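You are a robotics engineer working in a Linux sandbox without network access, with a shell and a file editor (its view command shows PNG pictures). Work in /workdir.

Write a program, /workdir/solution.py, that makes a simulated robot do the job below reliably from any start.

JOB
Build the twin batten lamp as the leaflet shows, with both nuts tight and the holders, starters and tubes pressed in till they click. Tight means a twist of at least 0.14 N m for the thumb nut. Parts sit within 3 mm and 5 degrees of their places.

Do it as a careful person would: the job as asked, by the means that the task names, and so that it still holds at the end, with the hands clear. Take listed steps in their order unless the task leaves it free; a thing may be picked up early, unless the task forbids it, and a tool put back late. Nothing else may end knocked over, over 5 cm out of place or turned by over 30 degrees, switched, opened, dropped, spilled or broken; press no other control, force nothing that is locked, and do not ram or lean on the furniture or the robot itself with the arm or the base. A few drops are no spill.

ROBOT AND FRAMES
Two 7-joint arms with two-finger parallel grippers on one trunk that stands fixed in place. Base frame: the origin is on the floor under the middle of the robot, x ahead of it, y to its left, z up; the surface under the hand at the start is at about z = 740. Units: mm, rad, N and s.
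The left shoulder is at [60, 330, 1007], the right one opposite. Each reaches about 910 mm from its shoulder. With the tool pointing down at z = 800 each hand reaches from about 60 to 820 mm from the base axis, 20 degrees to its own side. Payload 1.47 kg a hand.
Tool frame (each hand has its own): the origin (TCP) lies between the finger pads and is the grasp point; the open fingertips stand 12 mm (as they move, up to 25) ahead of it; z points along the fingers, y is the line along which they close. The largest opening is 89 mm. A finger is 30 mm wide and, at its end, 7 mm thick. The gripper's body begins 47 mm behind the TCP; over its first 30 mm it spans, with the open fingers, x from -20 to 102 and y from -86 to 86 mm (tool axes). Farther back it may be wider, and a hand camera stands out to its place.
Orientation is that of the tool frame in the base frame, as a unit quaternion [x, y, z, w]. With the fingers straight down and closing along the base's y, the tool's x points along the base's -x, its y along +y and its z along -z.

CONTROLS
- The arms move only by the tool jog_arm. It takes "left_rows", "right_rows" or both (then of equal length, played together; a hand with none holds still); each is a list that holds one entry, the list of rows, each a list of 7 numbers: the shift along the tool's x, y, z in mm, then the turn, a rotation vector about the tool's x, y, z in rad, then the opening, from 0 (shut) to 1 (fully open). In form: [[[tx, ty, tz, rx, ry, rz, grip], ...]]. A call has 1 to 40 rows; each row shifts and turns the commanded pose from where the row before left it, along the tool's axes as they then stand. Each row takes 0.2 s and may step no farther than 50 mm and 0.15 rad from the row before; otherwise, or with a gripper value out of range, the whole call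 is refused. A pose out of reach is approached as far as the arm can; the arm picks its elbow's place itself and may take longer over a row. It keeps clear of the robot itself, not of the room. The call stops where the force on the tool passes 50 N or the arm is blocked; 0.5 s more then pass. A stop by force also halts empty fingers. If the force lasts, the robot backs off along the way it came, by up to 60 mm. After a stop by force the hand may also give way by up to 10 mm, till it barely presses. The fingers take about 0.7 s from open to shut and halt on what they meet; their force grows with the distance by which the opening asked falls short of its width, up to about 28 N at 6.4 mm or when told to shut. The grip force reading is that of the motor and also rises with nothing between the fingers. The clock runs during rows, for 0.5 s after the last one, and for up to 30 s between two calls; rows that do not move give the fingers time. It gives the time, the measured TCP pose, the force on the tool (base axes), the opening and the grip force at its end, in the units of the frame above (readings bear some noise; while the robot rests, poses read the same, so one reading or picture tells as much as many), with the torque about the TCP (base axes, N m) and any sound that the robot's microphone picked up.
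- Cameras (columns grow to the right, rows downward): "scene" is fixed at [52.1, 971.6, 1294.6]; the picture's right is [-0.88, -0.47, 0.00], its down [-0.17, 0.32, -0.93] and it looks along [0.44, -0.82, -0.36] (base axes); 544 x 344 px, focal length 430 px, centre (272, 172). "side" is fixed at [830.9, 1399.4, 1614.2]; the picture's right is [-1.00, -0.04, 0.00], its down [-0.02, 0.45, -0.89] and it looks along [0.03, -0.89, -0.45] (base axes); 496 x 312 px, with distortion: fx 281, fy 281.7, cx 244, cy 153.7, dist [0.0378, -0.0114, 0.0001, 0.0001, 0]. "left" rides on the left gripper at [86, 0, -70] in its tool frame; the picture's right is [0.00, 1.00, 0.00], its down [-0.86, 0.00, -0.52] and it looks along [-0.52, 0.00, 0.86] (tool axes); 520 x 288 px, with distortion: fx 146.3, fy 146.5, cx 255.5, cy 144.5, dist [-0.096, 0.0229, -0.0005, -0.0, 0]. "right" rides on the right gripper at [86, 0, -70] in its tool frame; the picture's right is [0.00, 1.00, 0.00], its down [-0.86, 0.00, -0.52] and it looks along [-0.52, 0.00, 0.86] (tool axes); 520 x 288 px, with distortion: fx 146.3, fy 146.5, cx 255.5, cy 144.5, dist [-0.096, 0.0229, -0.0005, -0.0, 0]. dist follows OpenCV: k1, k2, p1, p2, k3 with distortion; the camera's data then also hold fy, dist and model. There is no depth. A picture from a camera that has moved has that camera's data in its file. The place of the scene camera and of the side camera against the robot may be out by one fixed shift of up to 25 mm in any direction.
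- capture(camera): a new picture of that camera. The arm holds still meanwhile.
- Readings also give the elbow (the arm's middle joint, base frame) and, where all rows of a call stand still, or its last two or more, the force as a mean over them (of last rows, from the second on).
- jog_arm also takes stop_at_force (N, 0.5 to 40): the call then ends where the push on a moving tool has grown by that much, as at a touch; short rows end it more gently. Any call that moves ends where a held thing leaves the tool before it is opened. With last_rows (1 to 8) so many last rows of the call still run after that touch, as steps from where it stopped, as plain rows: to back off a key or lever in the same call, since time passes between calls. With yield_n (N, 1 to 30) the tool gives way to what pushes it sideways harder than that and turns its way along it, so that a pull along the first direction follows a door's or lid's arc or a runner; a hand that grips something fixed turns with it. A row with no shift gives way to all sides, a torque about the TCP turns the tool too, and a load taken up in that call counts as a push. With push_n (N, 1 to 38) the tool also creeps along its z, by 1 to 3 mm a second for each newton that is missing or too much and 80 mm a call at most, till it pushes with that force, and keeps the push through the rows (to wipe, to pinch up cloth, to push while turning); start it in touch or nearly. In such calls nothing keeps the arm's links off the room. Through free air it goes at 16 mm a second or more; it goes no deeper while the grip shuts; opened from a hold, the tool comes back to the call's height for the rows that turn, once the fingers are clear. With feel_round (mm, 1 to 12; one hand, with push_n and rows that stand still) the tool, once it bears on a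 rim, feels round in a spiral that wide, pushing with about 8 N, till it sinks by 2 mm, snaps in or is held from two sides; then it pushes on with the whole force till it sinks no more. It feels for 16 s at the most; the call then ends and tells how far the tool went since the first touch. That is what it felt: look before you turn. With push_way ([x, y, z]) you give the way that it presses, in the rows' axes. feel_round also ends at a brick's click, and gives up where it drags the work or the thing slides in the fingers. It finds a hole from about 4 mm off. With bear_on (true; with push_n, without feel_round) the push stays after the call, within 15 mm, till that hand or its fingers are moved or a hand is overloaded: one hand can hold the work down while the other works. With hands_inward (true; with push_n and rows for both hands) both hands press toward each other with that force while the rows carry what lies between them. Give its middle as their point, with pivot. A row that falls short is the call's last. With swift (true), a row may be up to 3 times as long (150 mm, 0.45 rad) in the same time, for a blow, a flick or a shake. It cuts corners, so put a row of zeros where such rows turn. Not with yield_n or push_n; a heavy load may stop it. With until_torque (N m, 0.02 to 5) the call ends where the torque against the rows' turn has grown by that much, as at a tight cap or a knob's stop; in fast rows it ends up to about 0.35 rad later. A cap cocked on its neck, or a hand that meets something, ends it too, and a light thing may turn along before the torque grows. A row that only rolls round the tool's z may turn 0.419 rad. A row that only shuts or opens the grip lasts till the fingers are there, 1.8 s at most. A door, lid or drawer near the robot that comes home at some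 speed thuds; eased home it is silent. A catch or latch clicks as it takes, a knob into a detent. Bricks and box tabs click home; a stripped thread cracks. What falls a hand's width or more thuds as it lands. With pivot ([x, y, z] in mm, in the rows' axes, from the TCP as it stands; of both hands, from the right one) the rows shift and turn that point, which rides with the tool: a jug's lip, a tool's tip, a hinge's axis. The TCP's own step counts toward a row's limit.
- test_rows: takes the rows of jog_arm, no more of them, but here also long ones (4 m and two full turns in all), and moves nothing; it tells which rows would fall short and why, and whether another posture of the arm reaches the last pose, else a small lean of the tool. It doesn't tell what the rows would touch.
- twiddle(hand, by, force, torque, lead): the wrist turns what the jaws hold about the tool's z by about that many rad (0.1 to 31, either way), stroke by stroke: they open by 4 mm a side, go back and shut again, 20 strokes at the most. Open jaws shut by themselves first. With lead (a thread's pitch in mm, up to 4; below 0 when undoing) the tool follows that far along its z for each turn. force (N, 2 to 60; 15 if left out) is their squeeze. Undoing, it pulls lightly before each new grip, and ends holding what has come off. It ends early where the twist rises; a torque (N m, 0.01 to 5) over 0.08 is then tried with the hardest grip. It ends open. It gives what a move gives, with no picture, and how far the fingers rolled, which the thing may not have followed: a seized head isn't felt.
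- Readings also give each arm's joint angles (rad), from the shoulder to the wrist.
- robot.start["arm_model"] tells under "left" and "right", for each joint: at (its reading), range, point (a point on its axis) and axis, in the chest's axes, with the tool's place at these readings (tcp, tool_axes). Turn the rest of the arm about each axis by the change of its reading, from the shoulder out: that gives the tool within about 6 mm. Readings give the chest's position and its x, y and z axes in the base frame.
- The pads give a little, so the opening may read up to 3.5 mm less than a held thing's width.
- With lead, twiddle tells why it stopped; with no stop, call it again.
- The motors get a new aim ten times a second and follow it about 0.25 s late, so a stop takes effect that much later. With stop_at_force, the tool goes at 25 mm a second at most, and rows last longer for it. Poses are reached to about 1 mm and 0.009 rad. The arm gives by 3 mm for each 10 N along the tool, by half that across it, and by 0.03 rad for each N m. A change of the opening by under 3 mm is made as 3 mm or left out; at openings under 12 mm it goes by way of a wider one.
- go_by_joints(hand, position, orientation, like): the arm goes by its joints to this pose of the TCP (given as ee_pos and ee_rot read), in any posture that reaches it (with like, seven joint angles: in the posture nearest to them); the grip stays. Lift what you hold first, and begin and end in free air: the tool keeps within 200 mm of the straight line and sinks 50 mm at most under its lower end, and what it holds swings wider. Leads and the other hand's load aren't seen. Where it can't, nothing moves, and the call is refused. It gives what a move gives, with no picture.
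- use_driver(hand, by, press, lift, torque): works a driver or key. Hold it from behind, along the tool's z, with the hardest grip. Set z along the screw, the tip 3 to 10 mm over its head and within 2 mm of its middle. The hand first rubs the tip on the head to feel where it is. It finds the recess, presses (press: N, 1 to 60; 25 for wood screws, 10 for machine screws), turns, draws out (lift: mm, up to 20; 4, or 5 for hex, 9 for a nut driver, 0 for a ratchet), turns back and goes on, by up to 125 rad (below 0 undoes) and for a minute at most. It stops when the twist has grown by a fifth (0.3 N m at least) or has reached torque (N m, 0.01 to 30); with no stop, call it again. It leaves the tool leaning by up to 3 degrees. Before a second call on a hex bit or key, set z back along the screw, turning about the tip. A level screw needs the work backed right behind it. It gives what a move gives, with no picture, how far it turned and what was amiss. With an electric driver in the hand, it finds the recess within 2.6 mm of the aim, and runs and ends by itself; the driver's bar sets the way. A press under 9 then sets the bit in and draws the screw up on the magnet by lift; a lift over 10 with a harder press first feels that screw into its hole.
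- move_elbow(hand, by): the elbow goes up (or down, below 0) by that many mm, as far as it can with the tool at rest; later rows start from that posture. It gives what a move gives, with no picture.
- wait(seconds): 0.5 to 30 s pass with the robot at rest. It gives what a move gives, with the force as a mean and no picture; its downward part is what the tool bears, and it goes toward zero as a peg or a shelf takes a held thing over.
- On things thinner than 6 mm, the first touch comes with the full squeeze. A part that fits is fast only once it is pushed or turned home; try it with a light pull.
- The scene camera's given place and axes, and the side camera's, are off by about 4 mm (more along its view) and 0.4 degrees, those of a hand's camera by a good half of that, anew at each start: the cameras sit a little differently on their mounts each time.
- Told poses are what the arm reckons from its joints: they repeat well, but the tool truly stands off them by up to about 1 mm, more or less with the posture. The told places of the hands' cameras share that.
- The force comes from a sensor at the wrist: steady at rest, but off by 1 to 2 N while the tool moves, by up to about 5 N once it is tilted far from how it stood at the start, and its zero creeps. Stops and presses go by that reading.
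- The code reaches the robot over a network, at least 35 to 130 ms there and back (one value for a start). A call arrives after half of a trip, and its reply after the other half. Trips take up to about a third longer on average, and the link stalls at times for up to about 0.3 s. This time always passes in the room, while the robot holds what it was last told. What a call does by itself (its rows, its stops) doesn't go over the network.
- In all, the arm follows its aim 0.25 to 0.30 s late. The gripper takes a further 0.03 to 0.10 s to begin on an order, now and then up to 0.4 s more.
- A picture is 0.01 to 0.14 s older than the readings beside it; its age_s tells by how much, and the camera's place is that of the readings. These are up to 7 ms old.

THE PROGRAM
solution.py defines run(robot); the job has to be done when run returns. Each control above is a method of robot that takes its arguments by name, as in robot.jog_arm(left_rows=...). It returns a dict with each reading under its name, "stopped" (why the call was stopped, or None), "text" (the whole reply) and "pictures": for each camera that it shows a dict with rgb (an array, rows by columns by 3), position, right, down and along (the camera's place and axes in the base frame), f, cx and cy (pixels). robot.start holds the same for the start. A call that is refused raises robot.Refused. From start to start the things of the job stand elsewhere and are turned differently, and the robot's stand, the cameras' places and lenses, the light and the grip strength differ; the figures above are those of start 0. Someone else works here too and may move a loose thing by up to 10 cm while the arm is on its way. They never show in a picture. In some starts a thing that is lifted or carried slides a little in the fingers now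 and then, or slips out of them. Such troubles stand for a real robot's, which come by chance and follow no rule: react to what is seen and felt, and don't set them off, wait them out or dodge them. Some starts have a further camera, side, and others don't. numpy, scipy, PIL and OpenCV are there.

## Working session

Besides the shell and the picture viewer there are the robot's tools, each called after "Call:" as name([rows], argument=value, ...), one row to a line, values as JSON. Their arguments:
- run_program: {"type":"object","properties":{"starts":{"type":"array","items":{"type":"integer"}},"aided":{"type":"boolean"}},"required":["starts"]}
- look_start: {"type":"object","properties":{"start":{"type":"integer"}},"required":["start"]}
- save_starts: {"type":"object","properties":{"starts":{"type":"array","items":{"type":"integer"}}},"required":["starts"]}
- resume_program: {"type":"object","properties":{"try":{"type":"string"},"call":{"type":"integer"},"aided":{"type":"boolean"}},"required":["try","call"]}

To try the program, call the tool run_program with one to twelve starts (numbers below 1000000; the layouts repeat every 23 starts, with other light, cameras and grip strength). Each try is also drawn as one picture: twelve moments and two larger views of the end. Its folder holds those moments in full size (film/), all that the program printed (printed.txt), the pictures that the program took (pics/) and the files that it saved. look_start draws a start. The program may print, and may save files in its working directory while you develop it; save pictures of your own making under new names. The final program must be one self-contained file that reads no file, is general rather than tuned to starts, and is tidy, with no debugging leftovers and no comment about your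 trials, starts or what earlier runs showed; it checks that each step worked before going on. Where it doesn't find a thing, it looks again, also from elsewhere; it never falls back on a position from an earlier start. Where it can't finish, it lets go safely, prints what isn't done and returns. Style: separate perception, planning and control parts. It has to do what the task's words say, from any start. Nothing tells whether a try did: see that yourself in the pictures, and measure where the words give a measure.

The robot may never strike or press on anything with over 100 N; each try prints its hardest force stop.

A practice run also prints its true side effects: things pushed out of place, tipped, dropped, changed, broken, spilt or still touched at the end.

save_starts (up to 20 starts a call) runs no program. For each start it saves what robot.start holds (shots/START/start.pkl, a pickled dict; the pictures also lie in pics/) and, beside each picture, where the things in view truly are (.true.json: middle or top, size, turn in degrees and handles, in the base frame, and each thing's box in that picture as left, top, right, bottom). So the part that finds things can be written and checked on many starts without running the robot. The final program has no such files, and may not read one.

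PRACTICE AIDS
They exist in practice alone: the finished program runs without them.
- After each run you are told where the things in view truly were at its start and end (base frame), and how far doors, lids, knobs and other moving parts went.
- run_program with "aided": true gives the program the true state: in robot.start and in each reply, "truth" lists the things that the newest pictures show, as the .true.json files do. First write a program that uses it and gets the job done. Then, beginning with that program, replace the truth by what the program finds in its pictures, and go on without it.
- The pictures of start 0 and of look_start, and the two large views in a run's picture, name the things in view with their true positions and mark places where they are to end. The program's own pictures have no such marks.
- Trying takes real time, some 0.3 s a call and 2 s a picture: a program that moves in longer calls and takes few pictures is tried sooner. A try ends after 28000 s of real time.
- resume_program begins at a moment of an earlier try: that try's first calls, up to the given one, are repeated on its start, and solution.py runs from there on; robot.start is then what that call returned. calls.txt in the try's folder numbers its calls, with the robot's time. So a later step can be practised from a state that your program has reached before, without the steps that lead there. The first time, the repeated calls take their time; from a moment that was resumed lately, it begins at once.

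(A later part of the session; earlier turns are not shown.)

Call:
run_program(starts=[0,7,9], aided=true)

```text
start 0: the program ran to its end; ended at 492 s after 384 calls; force stops 0; side effects: none; picture: runs/013_start0/film.png
truly, at the start (base frame, mm): lamp driver middle [416.0, 386.0, 764.0], turned 149.0 degrees; thumb nut middle [584.0, 476.0, 764.0], turned 110.0 degrees; thumb nut middle [620.0, 369.0, 764.0], turned 58.0 degrees; tube holder middle [404.0, -128.0, 747.0], turned 40.0 degrees; tube holder middle [441.0, -359.0, 761.0], turned 124.0 degrees; tube holder middle [461.0, -311.0, 761.0], turned 52.0 degrees; tube holder middle [421.0, -169.0, 747.0], turned -89.0 degrees; starter middle [648.0, -281.0, 765.0], turned -117.0 degrees; starter middle [686.0, -190.0, 765.0], turned -141.0 degrees; light tube middle [668.0, 60.0, 770.0], turned -90.0 degrees; light tube middle [720.0, 60.0, 770.0], turned -90.0 degrees; batten tray middle [545.0, 60.0, 767.0], turned -90.0 degrees; batten kit board middle [600.0, 60.0, 755.0], turned -90.0 degrees
truly, at the end (base frame, mm): lamp driver middle [416.0, 386.0, 764.0], turned 149.0 degrees; thumb nut middle [581.0, 474.0, 763.0], turned 173.0 degrees; thumb nut middle [617.0, 371.0, 763.0], turned 123.0 degrees; tube holder middle [500.0, 212.0, 783.0], turned 88.0 degrees; tube holder middle [592.0, -94.0, 783.0], turned -90.0 degrees; tube holder middle [500.0, -94.0, 783.0], turned -90.0 degrees; tube holder middle [592.0, 212.0, 783.0], turned 90.0 degrees; starter middle [551.0, 197.0, 778.0], turned 165.0 degrees; starter middle [546.0, -53.0, 781.0], turned 91.0 degrees; light tube middle [592.0, 59.0, 795.0], turned 90.0 degrees; light tube middle [500.0, 59.0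, 795.0], turned 90.0 degrees; batten tray middle [546.0, 59.0, 767.0], turned -90.0 degrees; batten kit board middle [600.0, 60.0, 755.0], turned -90.0 degrees; batten leaflet middle [870.0, 60.0, 873.0], turned -90.0 degrees
35.0, 90, [802.0, 827.0])
 laid False -2.0584549782046224
starter near [355.  61. 751.] seen with score 0.86
== 297 starter left (0, -112.0, 0) 21 39 [354.79  61.03 750.53]
 pre 0.62 [ 1.52 -0.98  0.03] ([355.0, 60.0, 750.0], 135.0, 90, [738.0, 763.0])
 grip True 21.2
 lift 0.31 [ 0.02 -0.05 -0.1  -0.   -0.01 -0.  ] ([353.0, 61.0, 800.0], 135.0, 90, [787.0, 813.0])
 tray 0.92 [ 0.51 -0.54 -0.1   0.   -0.    0.  ]
 hand 0.5 [-0.06 -0.22  0.19] [-0.   -0.01  1.  ]
 err [-0.75 -0.17 -0.64]
 tray 0.89 [ 0.48 -0.54 -0.19  0.   -0.   -0.  ]
 hand 0.5 [-0.05 -0.27  0.16] [-0.   -0.01  1.  ]
 err [-0.29 -0.26  0.06]
 touch 312 False [-0.39 -0.16 -0.14] [-0.7  0.2  0.5] ([545.0, -53.0, 783.0], 91.0, 1, [761.0, 804.0])
  (-0.3 4 4)  (-0.4 7 4)  (-0.5 11 4)  (-0.6 15 4)  (-1.5 17 5)  (-1.6 21 5)  (-1.7 24 5)  (-1.8 26 5)  (-1.9 30 5)  (-2.0 33 5) after 326 ([545.0, -53.0, 781.0], 91.0, 0, [760.0, 802.0])
== 326 light tube left (46.0, 0, 30) 16 34 [668.32  60.09 767.4 ]
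 pre 0.91 [0.31 0.27 0.07] ([668.0, 60.0, 770.0], -90.0, 0, [762.0, 778.0])
 grip True 15.7
 lift 0.96 [ 0.02 -0.19 -1.04 -0.    0.    0.  ] ([720.0, 60.0, 770.0], -90.0, 0, [762.0, 778.0])
 tray 0.94 [ 0.42 -0.52 -0.24 -0.   -0.   -0.  ]
 hand 0.68 [-0.08  0.04 -0.36] [0.26 0.   0.97]
 err [ 0.01  0.11 -0.04]
 tray 0.94 [ 0.26 -0.21 -0.34  0.   -0.    0.  ]
 hand 0.55 [-0.07 -0.   -0.37] [0.26 0.01 0.97]
 err [-0.14  0.58 -0.05]
 touch 342 True [-0.24  0.08 -3.65] [ 0.1 -0.5  2.4] ([591.0, 60.0, 795.0], 90.0, 7, [786.0, 804.0])
  (-3.7 5 5)  (-3.8 8 5)  (-4.0 11 5)  (-4.1 15 6)  (-4.1 18 6)  (-4.1 21 6)  (-4.1 24 6)  (-4.1 27 6)  (-4.2 30 6)  (-4.0 33 6) after 356 ([591.0, 59.0, 795.0], 90.0, 7, [786.0, 804.0])
== 356 light tube left (-46.0, 0, 30) 16 34 [720.4   58.07 764.84]
 pre 0.83 [1.2  0.02 0.11] ([720.0, 60.0, 770.0], -90.0, 0, [762.0, 778.0])
 grip True 15.9
 lift 0.93 [ 0.01 -0.31 -2.96 -0.    0.01  0.  ] ([719.0, 61.0, 820.0], -90.0, 0, [812.0, 828.0])
 tray 0.98 [ 0.68 -0.44  0.   -0.    0.   -0.  ]
 hand 0.67 [0.07 0.02 0.01] [-0.5  -0.01  0.86]
 err [-0.54 -0.1  -0.27]
 tray 0.97 [ 0.39  0.06 -0.03  0.   -0.   -0.  ]
 hand 0.45 [ 0.11 -0.    0.67] [-0.5   0.    0.87]
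 err [-0.26  0.01 -0.04]
 touch 371 False [-0.06  1.61 -5.14] [-0.5  3.2  1.8] ([499.0, 59.0, 795.0], 90.0, 23, [785.0, 805.0])
  (-5.0 5 7)  (-5.1 9 7)  (-5.1 13 7)  (-5.1 16 7)  (-5.1 20 7)  (-5.2 24 7)  (-5.2 27 7)  (-5.3 31 7)  (-5.3 34 7) after 384 ([500.0, 59.0, 795.0], 90.0, 23, [785.0, 806.0])
real 662.3503713607788

start 7: the program crashed; ended at 385 s after 292 calls; force stops 0; side effects: none; picture: runs/013_start7/film.png
truly, at the start (base frame, mm): lamp driver middle [561.0, 406.0, 767.0], turned 92.0 degrees; thumb nut middle [635.0, 418.0, 764.0], turned -176.0 degrees; thumb nut middle [705.0, 338.0, 764.0], turned 155.0 degrees; tube holder middle [588.0, -208.0, 761.0], turned -90.0 degrees; tube holder middle [507.0, -336.0, 761.0], turned 113.0 degrees; tube holder middle [443.0, -57.0, 747.0], turned -117.0 degrees; tube holder middle [496.0, -163.0, 761.0], turned -54.0 degrees; starter middle [718.0, -202.0, 765.0], turned 134.0 degrees; starter middle [677.0, -312.0, 765.0], turned 130.0 degrees; light tube middle [718.0, 60.0, 770.0], turned -90.0 degrees; light tube middle [770.0, 60.0, 770.0], turned -90.0 degrees
truly, at the end (base frame, mm): lamp driver middle [561.0, 406.0, 767.0], turned 92.0 degrees; thumb nut middle [635.0, 421.0, 763.0], turned 120.0 degrees; thumb nut middle [704.0, 334.0, 763.0], turned -141.0 degrees; tube holder middle [642.0, 212.0, 783.0], turned 89.0 degrees; tube holder middle [642.0, -94.0, 783.0], turned -91.0 degrees; tube holder middle [550.0, 212.0, 783.0], turned -87.0 degrees; tube holder middle [550.0, -94.0, 783.0], turned -88.0 degrees; starter middle [666.0, -149.0, 765.0], turned 101.0 degrees; starter middle [737.0, -294.0, 764.0], turned -157.0 degrees; light tube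 middle [718.0, 60.0, 770.0], turned -90.0 degrees; light tube middle [770.0, 60.0, 770.0], turned -90.0 degrees; batten kit board middle [650.0, 60.0, 755.0], turned -90.0 degrees; batten tray middle [596.0, 59.0, 767.0], turned -90.0 degrees; batten leaflet middle [920.0, 60.0, 873.0], turned -90.0 degrees
  1.84 -0.14] [ 0.   -0.03  1.  ]
 err [ 0.12  0.01 -0.46]
 touch 215 False [ 0.12 -0.39  8.14] [0.  0.1 0.7] ([642.0, 212.0, 790.0], 89.0, 1, [766.0, 814.0])
  (8.1 4 3)  (7.3 6 3)  (7.3 9 3)  (7.2 13 3)  (7.1 17 3)  (7.1 20 3)  (7.0 24 3)  (3.2 20 3)  (0.2 19 4)  (0.1 23 4)  (0.0 26 4)  (0.0 30 4) after 231 ([642.0, 212.0, 783.0], 89.0, 1, [759.0, 806.0])
== 232 starter right None 21 39 [ 677.5  -311.18  765.7 ]
 pre 0.0 [ 0. -0. -0.] ([737.0, -294.0, 764.0], -157.0, 90, [750.0, 779.0])
 grip True 0.0
 lift 0.0 [ 0. -0.  0.  0.  0. -0.] ([737.0, -294.0, 764.0], -157.0, 90, [750.0, 779.0])
 laid True -3.5634551638125913
starter near [405.  60. 752.] seen with score 0.00
== 253 starter left (0, -112.0, 0) 21 39 [404.57  59.61 751.58]
 pre 0.0 [-0. -0.  0.] ([719.0, -200.0, 764.0], 69.0, 90, [752.0, 777.0])
 grip True 0.0
 lift 0.0 [ 0.  0. -0.  0.  0.  0.] ([719.0, -200.0, 764.0], 69.0, 90, [752.0, 777.0])
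 tray 0.93 [ 1.12 -1.08  0.03 -0.   -0.   -0.  ]
 hand 0.0 [ 0.  0. -0.] [ 0. -0.  1.]
 err [-0.44 -0.73  0.23]
 tray 0.94 [ 1.2  -1.52  0.09 -0.   -0.   -0.  ]
 hand 0.0 [0. 0. 0.] [ 0. -0.  1.]
 err [-0.21  0.11  0.07]
 touch 268 True [-0.21 -0.09 -6.13] [0.  0.3 1.5] ([719.0, -200.0, 764.0], 69.0, 90, [752.0, 777.0])
  (-6.1 4 4)  (-6.2 8 4)  (-6.2 11 4)  (-6.2 14 4)  (-6.3 17 4)  (-6.3 20 4)  (-6.3 23 4)  (-6.4 27 4)  (-6.4 30 4)  (-6.4 33 4) after 282 ([719.0, -200.0, 764.0], 69.0, 90, [752.0, 777.0])
== 283 starter right None 21 39 [ 719.49 -199.47  765.82]
 pre 0.67 [ 0.21 -0.8  -0.02] ([719.0, -200.0, 764.0], 69.0, 90, [752.0, 777.0])
 grip True 21.1
 lift 0.46 [ 0.46  0.25  0.31  0.    0.01 -0.  ] ([719.0, -199.0, 814.0], 71.0, 90, [801.0, 827.0])
Traceback (most recent call last):
  File "solution.py", line 1354, in run
    a.travel(shifted(G,55*Z),c.boxes(a),near=q,carried=carried)
    ~~~~~~~~^^^^^^^^^^^^^^^^^^^^^^^^^^^^^^^^^^^^^^^^^^^^^^^^^^^
  File "solution.py", line 1188, in travel
    self.swing(self.model.forward(via), via)
    ~~~~~~~~~~^^^^^^^^^^^^^^^^^^^^^^^^^^^^^^
  File "solution.py", line 1174, in swing
    raise Setback(f"the {self.name} arm was stopped: {reading['stopped']}")
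<run_path>.Setback: the right arm was stopped: stopped (right hand): the held thing left the tool; the commanded pose is now the measured one

start 9: the program ran to its end; ended at 451 s after 354 calls; force stops 0; side effects: none; picture: runs/013_start9/film.png
truly, at the start (base frame, mm): lamp driver middle [556.0, 326.0, 767.0], turned -105.0 degrees; thumb nut middle [730.0, 292.0, 763.0], turned 6.0 degrees; thumb nut middle [647.0, 254.0, 763.0], turned -172.0 degrees; tube holder middle [497.0, -117.0, 761.0], turned -163.0 degrees; tube holder middle [459.0, -185.0, 752.0], turned -179.0 degrees; tube holder middle [525.0, -412.0, 761.0], turned -141.0 degrees; tube holder middle [467.0, -235.0, 747.0], turned -75.0 degrees; starter middle [736.0, -306.0, 764.0], turned -139.0 degrees; starter middle [596.0, -365.0, 764.0], turned 77.0 degrees; light tube middle [718.0, 10.0, 770.0], turned -90.0 degrees; light tube middle [770.0, 10.0, 770.0], turned -90.0 degrees; batten tray middle [595.0, 10.0, 767.0], turned -90.0 degrees; batten kit board middle [650.0, 10.0, 755.0], turned -90.0 degrees
truly, at the end (base frame, mm): lamp driver middle [557.0, 326.0, 767.0], turned -105.0 degrees; thumb nut middle [731.0, 292.0, 763.0], turned 6.0 degrees; thumb nut middle [647.0, 254.0, 763.0], turned -172.0 degrees; tube holder middle [550.0, -143.0, 783.0], turned -90.0 degrees; tube holder middle [551.0, 163.0, 783.0], turned 90.0 degrees; tube holder middle [642.0, -143.0, 783.0], turned -92.0 degrees; tube holder middle [643.0, 163.0, 783.0], turned 89.0 degrees; starter middle [596.0, 122.0, 781.0], turned -95.0 degrees; light tube middle [550.0, 10.0, 795.0], turned -90.0 degrees; light tube middle [642.0, 10.0, 795.0], turned -90.0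 degrees; batten tray middle [596.0, 10.0, 767.0], turned -90.0 degrees; batten kit board middle [650.0, 10.0, 755.0], turned -90.0 degrees; batten leaflet middle [920.0, 10.0, 873.0], turned -90.0 degrees
0.2 23 5)  (0.1 26 5) after 263 ([596.0, 122.0, 781.0], -96.0, 0, [760.0, 802.0])
== 263 starter right (0, -112.0, 0) 21 39 [ 596.24 -364.97  764.82]
 pre 0.5 [-0.12 -0.13 -0.01] ([596.0, -365.0, 764.0], 77.0, 90, [750.0, 779.0])
 grip True 20.9
 lift 0.29 [ 0.21 -0.03 -0.02  0.   -0.01  0.  ] ([596.0, -366.0, 815.0], 78.0, 90, [800.0, 830.0])
 tray 0.98 [ 0.83  0.09 -0.01  0.   -0.   -0.  ]
 hand 0.44 [ 0.2  -0.    0.34] [ 0.01 -0.    1.  ]
 err [ 0.2  -0.39 -0.6 ]
 tray 0.98 [ 0.31  0.24  0.03 -0.   -0.   -0.  ]
 hand 0.47 [ 0.37 -0.04  0.36] [0.01 0.   1.  ]
 err [ 0.44 -0.4  -0.73]
 touch 281 False [ 0.44 -0.1   1.67] [-0.4 -0.2  1.2] ([596.0, -102.0, 783.0], -89.0, 2, [761.0, 804.0])
  (1.6 4 5)  (1.3 8 5)  (1.0 12 5)  (0.8 17 5)  (-0.0 20 6)  (-0.0 24 6)  (-0.1 27 6)  (-0.2 31 6)  (-0.4 34 6) after 294 ([596.0, -102.0, 781.0], -89.0, 0, [760.0, 802.0])
== 296 light tube left (46.0, 0, 30) 16 34 [770.83   8.23 768.73]
 pre 0.92 [ 0.58 -0.26 -0.03] ([770.0, 10.0, 770.0], -90.0, 0, [762.0, 778.0])
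 grip True 16.0
 lift 0.97 [ 0.06 -0.08 -0.36 -0.    0.01 -0.  ] ([770.0, 9.0, 819.0], -90.0, 0, [811.0, 828.0])
 tray 0.97 [ 0.68 -0.08 -0.13  0.   -0.   -0.  ]
 hand 0.52 [1.01 0.01 1.  ] [ 0.26 -0.03  0.97]
 err [-0.04  0.16 -0.73]
 tray 0.98 [ 0.9  -0.37 -0.17  0.   -0.   -0.  ]
 hand 0.35 [ 0.01 -0.   -0.12] [0.26 0.01 0.97]
 err [-0.33  0.52 -0.6 ]
 touch 311 False [ 0.47  0.32 -3.1 ] [-0.2  0.1  0.2] ([642.0, 11.0, 795.0], -90.0, 14, [785.0, 804.0])
  (-3.1 3 6)  (-3.1 5 6)  (-3.2 8 6)  (-3.2 11 6)  (-3.2 14 6)  (-3.1 17 6)  (-3.2 20 6)  (-3.2 22 7)  (-3.3 26 7)  (-3.3 29 7)  (-3.4 32 7) after 326 ([642.0, 10.0, 795.0], -90.0, 13, [786.0, 805.0])
== 326 light tube left (-46.0, 0, 30) 16 34 [718.61   9.01 768.03]
 pre 0.87 [ 0.65 -0.47 -0.09] ([718.0, 10.0, 770.0], -90.0, 0, [762.0, 778.0])
 grip True 16.0
 lift 0.89 [-0.09 -0.01 -0.82 -0.    0.01 -0.  ] ([718.0, 9.0, 820.0], -90.0, 0, [812.0, 828.0])
 tray 0.98 [ 0.78  0.13 -0.02 -0.   -0.   -0.  ]
 hand 0.79 [-0.34  0.65  1.62] [ 0.25 -0.02  0.97]
 err [-0.37  0.03 -0.09]
 tray 0.97 [ 0.51 -0.   -0.1  -0.   -0.    0.  ]
 hand 0.64 [-0.11  0.61  1.12] [0.26 0.01 0.97]
 err [ 0.25  0.02 -0.31]
 touch 340 False [ 1.15 -0.88 -2.91] [-0.2 -0.6  1. ] ([551.0, 10.0, 795.0], -90.0, 12, [786.0, 805.0])
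  (-3.0 3 7)  (-3.4 6 7)  (-3.4 10 7)  (-3.4 12 7)  (-3.4 16 8)  (-3.5 19 8)  (-3.6 22 8)  (-3.6 26 8)  (-3.7 29 8)  (-3.8 33 8) after 354 ([550.0, 10.0, 795.0], -90.0, 12, [786.0, 805.0])
real 613.6921544075012
```

```bash
cd /workdir && ls . src dev runs | head -120 && wc -l src/*.py && cat src/a_geometry.py src/b_shapes.py
```

```text
.:
data
dev
dump.py
dump2.py
pics
runs
shots
solution.py
src
start0

dev:
base.py
base2.py
cam.py
cams0.pkl
dv.py
e1.py
e2.py
e3.py
e4.py
e5.py
e6.py
fake.py
fix0.pkl
h.py
hook.py
layouts.pkl
mk_layouts.py
p.sh
pre.py
show.py
t_cal.py
t_cal2.py
t_cal3.py
t_kin.py
t_loc.py
t_m.py
t_m2.py
t_plan.py
t_sur.py
v0.py
x.sh

runs:
003_start0
004_start0
005_start0
006_start0
007_start0
008_start0
008_start2
009_start1
009_start2
009_start6
010_start10
010_start12
010_start13
010_start15
010_start18
010_start19
010_start3
010_start4
010_start8
010_start9
011_start0
011_start11
011_start14
011_start16
011_start17
011_start20
011_start21
011_start22
011_start5
011_start7
012_start0
013_start0
013_start7
013_start9

src:
a_geometry.py
b_shapes.py
c_kit.py
d1_vision.py
d2_find.py
e_kinematics.py
f_paths.py
g_transfers.py
h_arm.py
i_cell.py
   91 src/a_geometry.py
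  119 src/b_shapes.py
  210 src/c_kit.py
  164 src/d1_vision.py
  136 src/d2_find.py
   92 src/e_kinematics.py
   79 src/f_paths.py
  165 src/g_transfers.py
  134 src/h_arm.py
  115 src/i_cell.py
 1305 total
import itertools
from dataclasses import dataclass

import cv2
import numpy as np
from scipy import ndimage
from scipy.spatial import ConvexHull
from scipy.spatial.transform import Rotation

# ======================================================================================
# Geometry (mm and rad; a pose is a 4 x 4 matrix)
# ======================================================================================

X, Y, Z = np.eye(3)
HANDS = ("left", "right")
SIDE = {"left": 1.0, "right": -1.0}
OTHER = {"left": "right", "right": "left"}
rad = np.radians


def unit(v):
    v = np.asarray(v, float)
    return v / np.maximum(np.linalg.norm(v, axis=-1, keepdims=True), 1e-12)


def dot(a, b):
    return np.sum(a * b, axis=-1)


def turn(axis, angle):
    """Rotation matrix about a unit axis; an array of angles gives a stack of matrices."""
    k = np.array([[0, -axis[2], axis[1]], [axis[2], 0, -axis[0]], [-axis[1], axis[0], 0]])
    angle = np.asarray(angle, float)[..., None, None]
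    return np.eye(3) + np.sin(angle) * k + (1 - np.cos(angle)) * (k @ k)


def angle_about(axis, a, b):
    """The angle that turns a to b about an axis."""
    return np.arctan2(dot(np.cross(a, b), axis), dot(a, b) - dot(a, axis) * dot(b, axis))


def angle_between(a, b):
    return np.arccos(np.clip(dot(unit(a), unit(b)), -1, 1))


def axes_from(z, y):
    """Axes with the given z, and with y as near to the given one as it can be."""
    z = unit(z)
    y = unit(y - z * dot(z, y)[..., None])
    return np.stack([np.cross(y, z), y, z], axis=-1)


def pose(position=(0, 0, 0), axes=None):
    out = np.eye(4)
    out[:3, 3] = position
    if axes is not None:
        out[:3, :3] = axes
    return out


def inverse(t):
    return pose(-t[:3, :3].T @ t[:3, 3], t[:3, :3].T)


def apply(t, points):
    return np.asarray(points, float) @ t[:3, :3].T + t[:3, 3]


def shifted(t, by):
    return pose(t[:3, 3] + by, t[:3, :3])


def twist(six):
    """The pose given by a shift and a rotation vector."""
    return pose(six[:3], Rotation.from_rotvec(six[3:]).as_matrix())


def untwist(t):
    return np.r_[t[:3, 3], Rotation.from_matrix(t[:3, :3]).as_rotvec()]


def gap_between(a, b):
    """Distance and angle between two poses."""
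    six = untwist(inverse(a) @ b)
    return np.linalg.norm(six[:3]), np.linalg.norm(six[3:])


def pointing_down(yaw, lean=0.0):
    """Tool axes with the camera toward the heading yaw; lean > 0 lowers the camera."""
    return turn(Z, yaw) @ turn(Y, lean) @ np.diag([1.0, -1.0, -1.0])


class Solid:
    """A convex body; tone names the colour channel in which it stands out."""

    def __init__(self, corners, tone="pale"):
        self.corners, self.tone = np.asarray(corners, float), tone
        self.hull = ConvexHull(self.corners)
        self.planes = np.unique(self.hull.equations.round(6), axis=0)

    def edge_points(self, spacing):
        """Points along the edges, each with its tangent and the normals of both faces."""
        hull, out = self.hull, []
        for i, neighbours in enumerate(hull.neighbors):
            for k, j in enumerate(neighbours):
                first, second = hull.equations[[i, j], :3]
                if j > i and first @ second < 0.9999:
                    a, b = self.corners[np.delete(hull.simplices[i], k)]
                    count = max(1, round(np.linalg.norm(b - a) / spacing))
                    out += [(a + (b - a) * (n + 0.5) / count, unit(b - a), first, second)
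                            for n in range(count)]
        return np.array(out)

    def entry(self, eye, points):
        """Where the rays from the eye enter it (1 is at the points); inf if they miss."""
        rate = (points - eye) @ self.planes[:, :3].T + 1e-12
        at = -(self.planes[:, :3] @ eye + self.planes[:, 3]) / rate
        enter = np.where(rate < 0, at, 0).max(axis=1)
        leave = np.where(rate > 0, at, np.inf).min(axis=1)
        return np.where(enter < leave, enter, np.inf)


class Mark:
    """A convex patch or hole in a level face, darker or lighter than that face."""

    def __init__(self, corners, dark=True, tone="pale"):
        self.corners, self.dark, self.tone = np.asarray(corners, float), dark, tone

    def edge_points(self, spacing):
        out = []
        for a, b in zip(self.corners, np.roll(self.corners, -1, axis=0)):
            count = max(1, round(np.linalg.norm(b - a) / spacing))
            out += [(a + (b - a) * (n + 0.5) / count, unit(b - a), Z, Z) for n in range(count)]
        return np.array(out)


class Shape:
    """What a thing looks like: convex bodies and the marks on them.

    A faceted thing shows the outline of its lit faces, since its sides sink into the shade.
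    """

    def __init__(self, solids, marks=(), spacing=1.5, faceted=False):
        self.solids, self.marks, self.faceted = list(solids), list(marks), faceted
        self.corners = np.vstack([s.corners for s in self.solids])
        self.bulk = [s for s in self.solids if s.hull.volume > 500]    # all but the pins
        self.edges = [s.edge_points(spacing) for s in self.solids]
        self.rims = [m.edge_points(1.5) for m in self.marks]

    def outline(self, eye, light):
        """The edges seen from the eye: points, the way to their darker side, and tones."""
        out = []
        for solid, edges in zip(self.solids, self.edges):
            point, tangent, normals = edges[:, 0], edges[:, 1], edges[:, 2:]
            shows = dot(normals, (eye - point)[:, None]) > 0
            if self.faceted and solid.tone == "pale" and light is not None:
                shows &= normals @ light > 0.45
            rim = shows[:, 0] != shows[:, 1]
            beyond = normals[rim, shows[rim, 0].astype(int)]
            shown = normals[rim, shows[rim, 1].astype(int)]
            point, away = point[rim], unit(np.cross(tangent, eye - point))[rim]
            away *= np.sign(dot(away, beyond - shown * dot(beyond, shown)[:, None]))[:, None]
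            others = [s for s in self.solids if s is not solid]
            free = np.isinf(first_entry(others, eye, point + 0.7 * away))
            out.append((point[free], away[free], np.full(free.sum(), solid.tone)))
        for mark, edges in zip(self.marks, self.rims):
            point, away = edges[:, 0], unit(np.cross(edges[:, 1], eye - edges[:, 0]))
            inward = np.sign(dot(away, mark.corners.mean(axis=0) - point))
            away *= (inward if mark.dark else -inward)[:, None]
            free = (first_entry(self.solids, eye, point + 0.2 * Z) > 1) & (unit(eye - point)[:, 2] > 0.3)
            out.append((point[free], away[free], np.full(free.sum(), mark.tone)))
        return [np.concatenate(column) for column in zip(*out)]


class Box:
    """An obstacle: the box between two corners that are given in the frame of a pose."""

    def __init__(self, place, low, high):
        self.half = np.subtract(high, low) / 2
        self.back = inverse(place @ pose(np.add(low, high) / 2))

    def distance(self, points):
        """Signed distance of each point from the box."""
        excess = np.abs(apply(self.back, points)) - self.half
        return np.linalg.norm(np.maximum(excess, 0), axis=-1) + np.minimum(excess.max(axis=-1), 0)


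def first_entry(solids, eye, points):
    return np.min([np.full(len(points), np.inf)] + [s.entry(eye, points) for s in solids], axis=0)


def rectangle(half_x, half_y, z, x=0.0, y=0.0):
    return np.array([(x + i * half_x, y + j * half_y, z)
                     for i, j in ((1, 1), (-1, 1), (-1, -1), (1, -1))])


def circle(radius, z, x=0.0, y=0.0):
    count = int(np.clip(4 * radius, 12, 36))
    angle = np.arange(count) * 2 * np.pi / count
    return np.c_[x + radius * np.cos(angle), y + radius * np.sin(angle), np.full(count, z)]


def block(half_x, half_y, low, high, tone="pale", x=0.0, y=0.0):
    return Solid(np.vstack([rectangle(half_x, half_y, z, x, y) for z in (low, high)]), tone)


def turned(profile, tone="pale", x=0.0, y=0.0):
    """A body of revolution about z from (radius, height) pairs."""
    return Solid(np.vstack([circle(radius, z, x, y) for radius, z in profile]), tone)
```

```bash
cd /workdir && cat src/c_kit.py src/d1_vision.py
```

```text
# ======================================================================================
# The kit and the hand. A part's frame has its z along the way in which it is fitted.
# The tray's frame lies in the middle of its top, with y along it and x toward the tubes.
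# ======================================================================================

SLOT_X, SLOT_Y, SOCKET_Y, STUD_Y = 46.0, 153.0, 112.0, 54.0
STUD_TOP, FLANGE_TOP = 12.0, 3.0
BOARD_TOP, TABLE_TOP = -14.0, -28.0
LEAFLET = pose((225, 0, TABLE_TOP), turn(Y, rad(33)))
OPEN = 88.7


def holder_shape():
    tenon = Solid(np.vstack([rectangle(7, 4, 0), rectangle(7, 4, -7), rectangle(5.6, 2.6, -9)]))
    side = ((3.8, 23), (3.8, 34), (6.4, 38), (12, 38), (12, 23))
    prongs = [Solid([(s * x, y, z) for y in (-7, 7) for x, z in side]) for s in (1, -1)]
    contact = Mark(rectangle(3.6, 5.5, 24), dark=False, tone="brass")
    return Shape([block(12, 7, 0, 23.5), tenon] + prongs, [contact], faceted=True)


def starter_shape():
    pins = [turned([(1.4, 0), (1.4, -6), (0.6, -8)], x=s * 6.35) for s in (1, -1)]
    return Shape([turned([(10.5, 0), (10.5, 33), (9.5, 34)], "green")] + pins)


def nut_shape():
    return Shape([turned([(5.8, 0), (5.8, 25)], "brass"), turned([(10.8, 25), (10.8, 37.6)], "brass")])


def driver_shape():
    holes = [Mark(circle(3.2, FLANGE_TOP, y=s * STUD_Y)) for s in (1, -1)]
    label = Mark(rectangle(15, 31, 26), dark=False)
    case = Solid(np.vstack([rectangle(17.7, 34, z) for z in (1, 25)] + [rectangle(16.7, 33, 26)]), "blue")
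    return Shape([block(18, 64, 0, FLANGE_TOP), case], holes + [label], spacing=2.5, faceted=True)


def tube_shape():
    pieces = [turned([(8, -133), (8, 133)])]
    for s in (1, -1):
        pieces += [turned([(7.5, s * 133), (7.5, s * 145)]), turned([(3, s * 145), (3, s * 157)], "brass")]
    return Shape([Solid(p.corners[:, [0, 2, 1]], p.tone) for p in pieces], spacing=3)


def tray_shape():
    slots = [Mark(rectangle(7.4, 4.4, 0, i * SLOT_X, j * SLOT_Y)) for i in (1, -1) for j in (1, -1)]
    sockets = [Mark(circle(13.5, 0, y=j * SOCKET_Y)) for j in (1, -1)]
    return Shape([block(64, 172, BOARD_TOP, 0)], slots + sockets, spacing=5, faceted=True)


def tip_ahead(opening):
    """How far the fingertips stand ahead of the TCP; the fingers swing on 55 mm links."""
    return np.sqrt(55.0 ** 2 - ((opening - 18) / 2) ** 2) - 30.0


def hand_solids(opening):
    """The parts of the hand that its own camera sees, with a little to spare."""
    half, tip = opening / 2, tip_ahead(opening)
    out = [block(24, 60, -120, -40)]
    for s in (1, -1):
        out += [block(17, 4.5, tip - 42, tip + 1.5, y=s * (half + 3.2)),
                block(11, 5, tip - 45, tip - 4, y=s * (half + 10)),
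                Solid(np.vstack([rectangle(18, 9, tip - 37, y=s * (half + 11)),
                                 rectangle(18, 17, tip - 60, y=s * (half + 19)),
                                 rectangle(18, 20, -90, y=s * 30)]))]
    return out


def hand_balls(opening):
    """Centres and radii of balls that cover the hand behind its fingers, with a margin."""
    half, tip = opening / 2, tip_ahead(opening)
    balls = [(0, 0, -140, 50), (90, 0, -86, 30), (58, 0, -113, 20)]
    for s in (1, -1):
        balls += [(0, s * (half + 19), tip - 55, 18), (0, s * (half / 2 + 28), -62, 22),
                  (0, s * 22, -74, 34), (0, s * 18, -108, 45), (-38, s * 8, -104, 30)]
    balls = np.array(balls)
    return balls[:, :3], balls[:, 3]


def finger_points(opening):
    """Points on the surface of both fingers, which thicken from the tip backward."""
    half, tip, points = opening / 2, tip_ahead(opening), []
    for back in (0, 4, 8, 12, 17, 23, 30, 38):
        thick = np.interp(back, (0, 11, 58), (7, 14, 32))
        ring = [(x, thick) for x in np.linspace(-9, 9, 5)] + [(x, y) for x in (-15, 15) for y in (0, 7)]
        ring += [(x, y) for x in np.linspace(-12, 12, 7) for y in (0, 3.5) if back == 0]
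        points += [(x, s * (half + y), tip - back) for x, y in ring for s in (1, -1)]
    return np.array(points)


def patch(xs, ys, zs):
    """A grid of points that fills the given ranges."""
    lines = [np.linspace(a, b, int((b - a) / 2.5) + 1) for a, b in (xs, ys, zs)]
    return np.array(list(itertools.product(*lines)))


@dataclass(eq=False)
class Pinch:
    """A way to hold a part: the closing line, the width and the spots that the pads can meet."""
    axis: np.ndarray
    width: float
    spots: np.ndarray
    share: float    # of the spots that have to lie between the pads
    cost: float = 0.0


def end_pinch(side, skew):
    """Holds a holder from end to end, by its tenon and one prong, where its sides are barred."""
    axis = turn(Y, side * skew) @ Z
    ends = np.array([(-5.6, 0, -9), (12, 0, 38)] if skew else [(1, 0, -9), (8, 0, 38)]) * (side, 1, 1)
    width = (ends[1] - ends[0]) @ axis
    spots = np.vstack([end + patch((-2.5, 2.5), (-1.5, 1.5), (0, 0)) for end in ends])
    return Pinch(axis, width, spots, 1.0, 1.2 + 2 * skew)


@dataclass(eq=False)
class Kind:
    """A kind of part. It can rest with any of ups upward; the first is best for fitting it."""
    name: str
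    shape: Shape
    colour: str
    seats: list
    ups: list
    pinches: list
    spin: np.ndarray = None    # the axis of a round part

    @property
    def middle(self):
        return (self.shape.corners.min(axis=0) + self.shape.corners.max(axis=0)) / 2

    def resting(self, up, yaw, spot):
        """Its pose on a level surface, with its middle over the spot."""
        axes = turn(Z, yaw) @ axes_from(up, Z if abs(up[2]) < 0.9 else Y).T
        lowest = ((self.shape.corners - self.middle) @ axes[2]).min()
        return pose(spot - lowest * Z - axes @ self.middle, axes)


@dataclass(eq=False)
class Part:
    kind: Kind
    pose: np.ndarray
    seat: tuple = None

    @property
    def middle(self):
        return apply(self.pose, self.kind.middle)

    @property
    def cover(self):
        return self.kind.shape.solids, self.pose

    def boxes(self):
        return [Box(self.pose, s.corners.min(axis=0), s.corners.max(axis=0)) for s in self.kind.shape.solids]


TRAY = tray_shape()
DRIVER = Kind("lamp driver", driver_shape(), "blue", [(0, 0, 0)], [Z],
              [Pinch(X, 36, patch((0, 0), (-14, 14), (8, 24)), 0.45)])
NUT = Kind("thumb nut", nut_shape(), "brass", [(0, s * STUD_Y, FLANGE_TOP) for s in (-1, 1)],
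           [unit((0, 1, 0.18)), -Z, Z], [Pinch(X, 22, patch((0, 0), (-2.5, 2.5), (26, 37)), 0.8)], Z)
HOLDER = Kind("tube holder", holder_shape(), "cream",
              [(i * SLOT_X, j * SLOT_Y, 0) for j in (1, -1) for i in (1, -1)], [Y, X, -Z],
              [Pinch(X, 24, patch((0, 0), (-6, 6), (8, 36)), 0.28),
               Pinch(Y, 14, patch((-10, 10), (0, 0), (8, 36)), 0.28)]
              + [end_pinch(side, rad(skew)) for side in (1, -1) for skew in (0, 7, 14, 21, 28)])
STARTER = Kind("starter", starter_shape(), "green", [(0, s * SOCKET_Y, 0) for s in (1, -1)],
               [Y, -Z], [Pinch(X, 21, patch((0, 0), (-2.5, 2.5), (12, 32)), 0.5)], Z)
TUBE = Kind("light tube", tube_shape(), "cream", [(s * SLOT_X, 0, 30) for s in (1, -1)],
            [Z], [Pinch(X, 16, patch((0, 0), (y - 12, y + 12), (-2.5, 2.5)), 0.7) for y in (-50, 50)], Y)


@dataclass(eq=False)
class Scene:
    """What is known of the bench: the tray, the kit board round it, and the parts."""
    tray: np.ndarray
    board: np.ndarray    # the pose that the tray has in the middle of its cradle
    loose: list
    fitted: list

    def free_seats(self, kind):
        return [seat for seat in kind.seats if not any(p.kind is kind and p.seat == seat for p in self.fitted)]

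    def things(self, without=None):
        """Boxes round the racks, tube stands, cradle, tray, studs, leaflet and parts."""
        on_board = [((-62, -386, -60), (-30, -214, -2)), ((10, -325, -60), (46, -235, -2)),
                    ((-72, -12, -60), (72, 12, -4)), ((-12, -180, -60), (12, 180, -4))]
        on_board += [((107, y - 6, -60), (191, y + 6, 2)) for y in (-90, 90)]
        on_board += [((x - 15, y - 15, -60), (x + 15, y + 15, -4)) for x in (-57, 57) for y in (-165, 165)]
        on_tray = [((-64, -172, -60), (64, 172, 0))]
        on_tray += [((-3, y - 3, 0), (3, y + 3, STUD_TOP)) for y in (-STUD_Y, STUD_Y)]
        return ([Box(self.board, *b) for b in on_board] + [Box(self.tray, *b) for b in on_tray]
                + [Box(self.board @ LEAFLET, (0, -280, 0), (150, 280, 325))]
                + [box for part in self.loose + self.fitted if part is not without for box in part.boxes()])

    def boxes(self, without=None):
        """Everything that is in the way: the table, the board and the things on them."""
        return [Box(self.board, (-2000, -2000, -500), (2000, 2000, TABLE_TOP)),
                Box(self.board, (-110, -430, -60), (220, 430, BOARD_TOP))] + self.things(without)

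    def ground(self, points):
        """The height of the table, board or tray under each point."""
        x, y, _ = np.moveaxis(apply(inverse(self.board), points), -1, 0)
        level = np.where((-110 < x) & (x < 220) & (np.abs(y) < 430), BOARD_TOP, TABLE_TOP)
        return self.board[2, 3] + np.where((np.abs(x) < 64) & (np.abs(y) < 172), 0, level)

    def covers(self, without=None):
        """The known things that can hide a part or be taken for one."""
        parts = [part.cover for part in self.loose + self.fitted if part is not without]
        return parts + [([block(66, 174, BOARD_TOP, 0)], self.tray),
                        ([block(5, 240, -10, 340)], self.board @ LEAFLET)]

# ======================================================================================
# Perception: pictures, and fitting known shapes to their edges
# ======================================================================================

EDGE_BLOOM = 0.15   # px by which blur pushes an edge toward its darker side
CONTRASTS = np.float32([[0.2, 1], [0.2, 1], [0.2, -2]])   # from red, green and blue to lightness and warmth


def ramp(value, at_zero, at_one):
    return np.clip((value - at_zero) / (at_one - at_zero), 0, 1)


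class Camera:
    """A hand camera: its place on the tool, its lens data and its colour cast."""

    def __init__(self, picture, tool):
        told = pose(picture["position"], axes_from(picture["along"], np.array(picture["down"])))
        self.mount = inverse(tool) @ told
        self.focal = np.array([picture["f"], picture.get("fy", picture["f"])])
        self.centre = np.array([picture["cx"], picture["cy"]]) - 0.5
        self.distortion = np.array(picture.get("dist", np.zeros(5)), float)
        self.white = np.ones(3)

    def pixels(self, points):
        """Picture places of points that are given in the camera's frame."""
        x, y = (points[:, :2] / np.maximum(points[:, 2:], 1.0)).T
        k1, k2, p1, p2, k3 = self.distortion
        r2 = np.minimum(x * x + y * y, 6.0)
        gain = 1 + r2 * (k1 + r2 * (k2 + r2 * k3)) + np.clip(2 * (p1 * y + p2 * x), -0.05, 0.05)
        return np.c_[x * gain + p2 * r2, y * gain + p1 * r2] * self.focal + self.centre


class View:
    """One picture of a hand camera, with the tool's pose at that moment."""

    def __init__(self, rgb, camera, tool, opening):
        self.rgb, self.camera, self.tool, self.opening = np.float32(rgb), camera, tool, opening
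        self.hand = hand_solids(opening)
        r, g, b = self.rgb.transpose(2, 0, 1)
        self.tones = {"pale": np.minimum(r, b), "green": g - (r + b) / 2,
                      "brass": (r + g) / 2 - b, "blue": b - (r + g) / 2}

    @property
    def eye(self):
        return self.tool @ self.camera.mount

    def pixels(self, points):
        return self.camera.pixels(apply(inverse(self.eye), points))

    def likeness(self, colour):
        """How much each pixel looks like that colour, from 0 to 1."""
        r, g, b = np.log(self.rgb / self.camera.white + 4).transpose(2, 0, 1)
        if colour == "green":
            return ramp(g - b, 0.17, 0.3) * ramp(g - r, 0.15, 0.35)
        if colour == "brass":
            return ramp(2 * g - r - b, 0.17, 0.3) * ramp(r - b, 0.25, 0.45)
        cream = ramp(r - b, 0.32, 0.2) * ramp(r - b, -0.18, -0.09) * ramp(g - r, 0.16, 0.06) * ramp(g, 3.9, 4.3)
        return np.maximum(cream, ramp(b - g, -0.02, 0.08) * ramp(b, 3.7, 4.2)) if colour == "blue" else cream

    def shows(self, points, covers=()):
        """Which points are in the picture, and hidden by neither the hand nor the covers."""
        pixels = self.pixels(points)
        seen = ((pixels > 2) & (pixels < np.array(self.rgb.shape[1::-1]) - 3)).all(axis=1)
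        for solids, place in [(self.hand, self.tool), *covers]:
            back = inverse(place)
            seen[seen] = first_entry(solids, apply(back, self.eye[:3, 3]), apply(back, points[seen])) > 1
        return seen


def sample(image, pixels):
    pixels = np.float32(pixels)
    return cv2.remap(image, pixels[..., 0], pixels[..., 1], cv2.INTER_CUBIC,
                     borderMode=cv2.BORDER_REPLICATE)


def find_edges(view, shape, place, reach, covers=(), on_tray=False):
    """Matches the shape's outline with picture edges up to reach px away.

    A pale part is lighter than what lies behind it, except on the tray, where any contrast counts.
    Gives the model points, their matches, the outline's normals and the matches' weights.
    """
    points, away, tones = shape.outline(apply(inverse(place), view.eye[:3, 3]), None if on_tray else place[2, :3])
    seen = np.all([view.shows(apply(place, points + d * away), covers) for d in (-1, 1)], axis=0)
    points, away, tones = points[seen], away[seen], tones[seen]
    pixels = view.pixels(apply(place, points))
    sight = unit(points - apply(inverse(place), view.eye[:3, 3]))
    along = view.pixels(apply(place, points + 0.1 * np.cross(away, sight))) - pixels
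    normals = unit(np.c_[along[:, 1], -along[:, 0]])
    normals *= np.sign(dot(normals, view.pixels(apply(place, points + 0.1 * away)) - pixels))[:, None]
    steps = np.arange(-reach - 1, reach + 1.01, 0.25)
    slope = np.zeros((len(points), len(steps)))
    for tone in set(tones):
        line = pixels[tones == tone, None] + normals[tones == tone, None] * steps[:, None]
        any_way = on_tray and tone == "pale"
        profiles = sample(view.rgb @ CONTRASTS if any_way else view.tones[tone], line)
        fall = -4 * ndimage.gaussian_filter1d(profiles, 2.4, axis=1, order=1, mode="nearest")
        slope[tones == tone] = np.linalg.norm(fall, axis=-1) if any_way else fall
    inner = slope[:, 1:-1]
    peaks = inner * ((inner >= slope[:, 2:]) & (inner > slope[:, :-2]))
    rows, best = np.arange(len(points)), np.argmax(peaks * np.exp(-0.5 * (steps[1:-1] / reach) ** 2), axis=1)
    before, at, after = (slope[rows, best + k] for k in range(3))
    offset = steps[best + 1] + 0.125 * np.clip((before - after) / (before - 2 * at + after - 1e-9), -2, 2)
    offset -= EDGE_BLOOM * (tones == "pale") * (not on_tray)
    return points, pixels + normals * offset[:, None], normals, np.clip((peaks[rows, best] - 2) / 8, 0, 1)


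def solve(misfit, weights, x, spread, reach):
    """One robust Gauss-Newton step; x is drawn toward zero according to its spread."""
    residual = misfit(x)
    slopes = np.array([(misfit(x + 1e-4 * e) - residual) / 1e-4 for e in np.eye(len(x))]).T
    prior, step = np.diag(1 / np.square(spread)), np.zeros(len(x))
    for scale in (0.8, 0.6, 0.45, 0.35, 0.3):
        w = weights / (1 + ((residual + slopes @ step) / (scale * reach)) ** 2) ** 2
        step = -np.linalg.solve(slopes.T @ (w[:, None] * slopes) + prior, slopes.T @ (w * residual) + prior @ x)
    return x + step


def fit(shape, views, guess, spread, reaches=(6, 4, 3, 2, 2), covers=(), on_tray=False, about=pose()):
    """Refines a pose; spread tells how far it may be out, in a frame (about) that rides on it.

    Gives the pose and the share of its outline that the pictures bear out.
    """
    x = np.zeros(6)

    def place(x):
        return guess @ about @ twist(x) @ inverse(about)

    def misfit(x):
        at = place(x)
        return np.concatenate([dot(view.pixels(apply(at, points)) - found, normals)
                               for view, (points, found, normals, _) in zip(views, matches)])

    for reach in reaches:
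        matches = [find_edges(view, shape, place(x), reach, covers, on_tray) for view in views]
        weights = np.concatenate([match[3] for match in matches])
        x = solve(misfit, weights, x, spread, reach)
    return place(x), np.sum(weights * np.exp(-(misfit(x) / 0.9) ** 2)) / max(len(weights), 20)


def calibrate(camera, views, tray):
    """Sets a camera's mount, lens and cast from several views of the tray; gives the tray's pose."""
    mount, focal, centre = camera.mount, camera.focal, camera.centre
    spread = [20, 20, 20, 1e-5, 1e-5, 0.2] + [2, 2, 2, 0.004, 0.004, 0.004] + [0.002, 0.4, 0.4]
    x = np.zeros(len(spread))

    def place(x):
        camera.mount = mount @ twist(x[6:12])
        camera.focal, camera.centre = focal * (1 + x[12]), centre + x[13:]
        return tray @ twist(x[:6])

    def misfit(x):
        at = place(x)
        return np.concatenate([dot(view.pixels(apply(at, points)) - found, normals)
                               for view, (points, found, normals, _) in zip(views, matches)])

    for reach in (6, 4, 2, 2):
        matches = [find_edges(view, TRAY, place(x), reach) for view in views]
        x = solve(misfit, np.concatenate([match[3] for match in matches]), x, spread, reach)
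    top = apply(place(x), patch((-50, 50), (-140, 140), (0, 0))[::7])
    white = np.median(np.vstack([sample(v.rgb, v.pixels(top)[None])[0, v.shows(top)] for v in views]), axis=0)
    camera.white = white / white.mean()
    return place(x)
```

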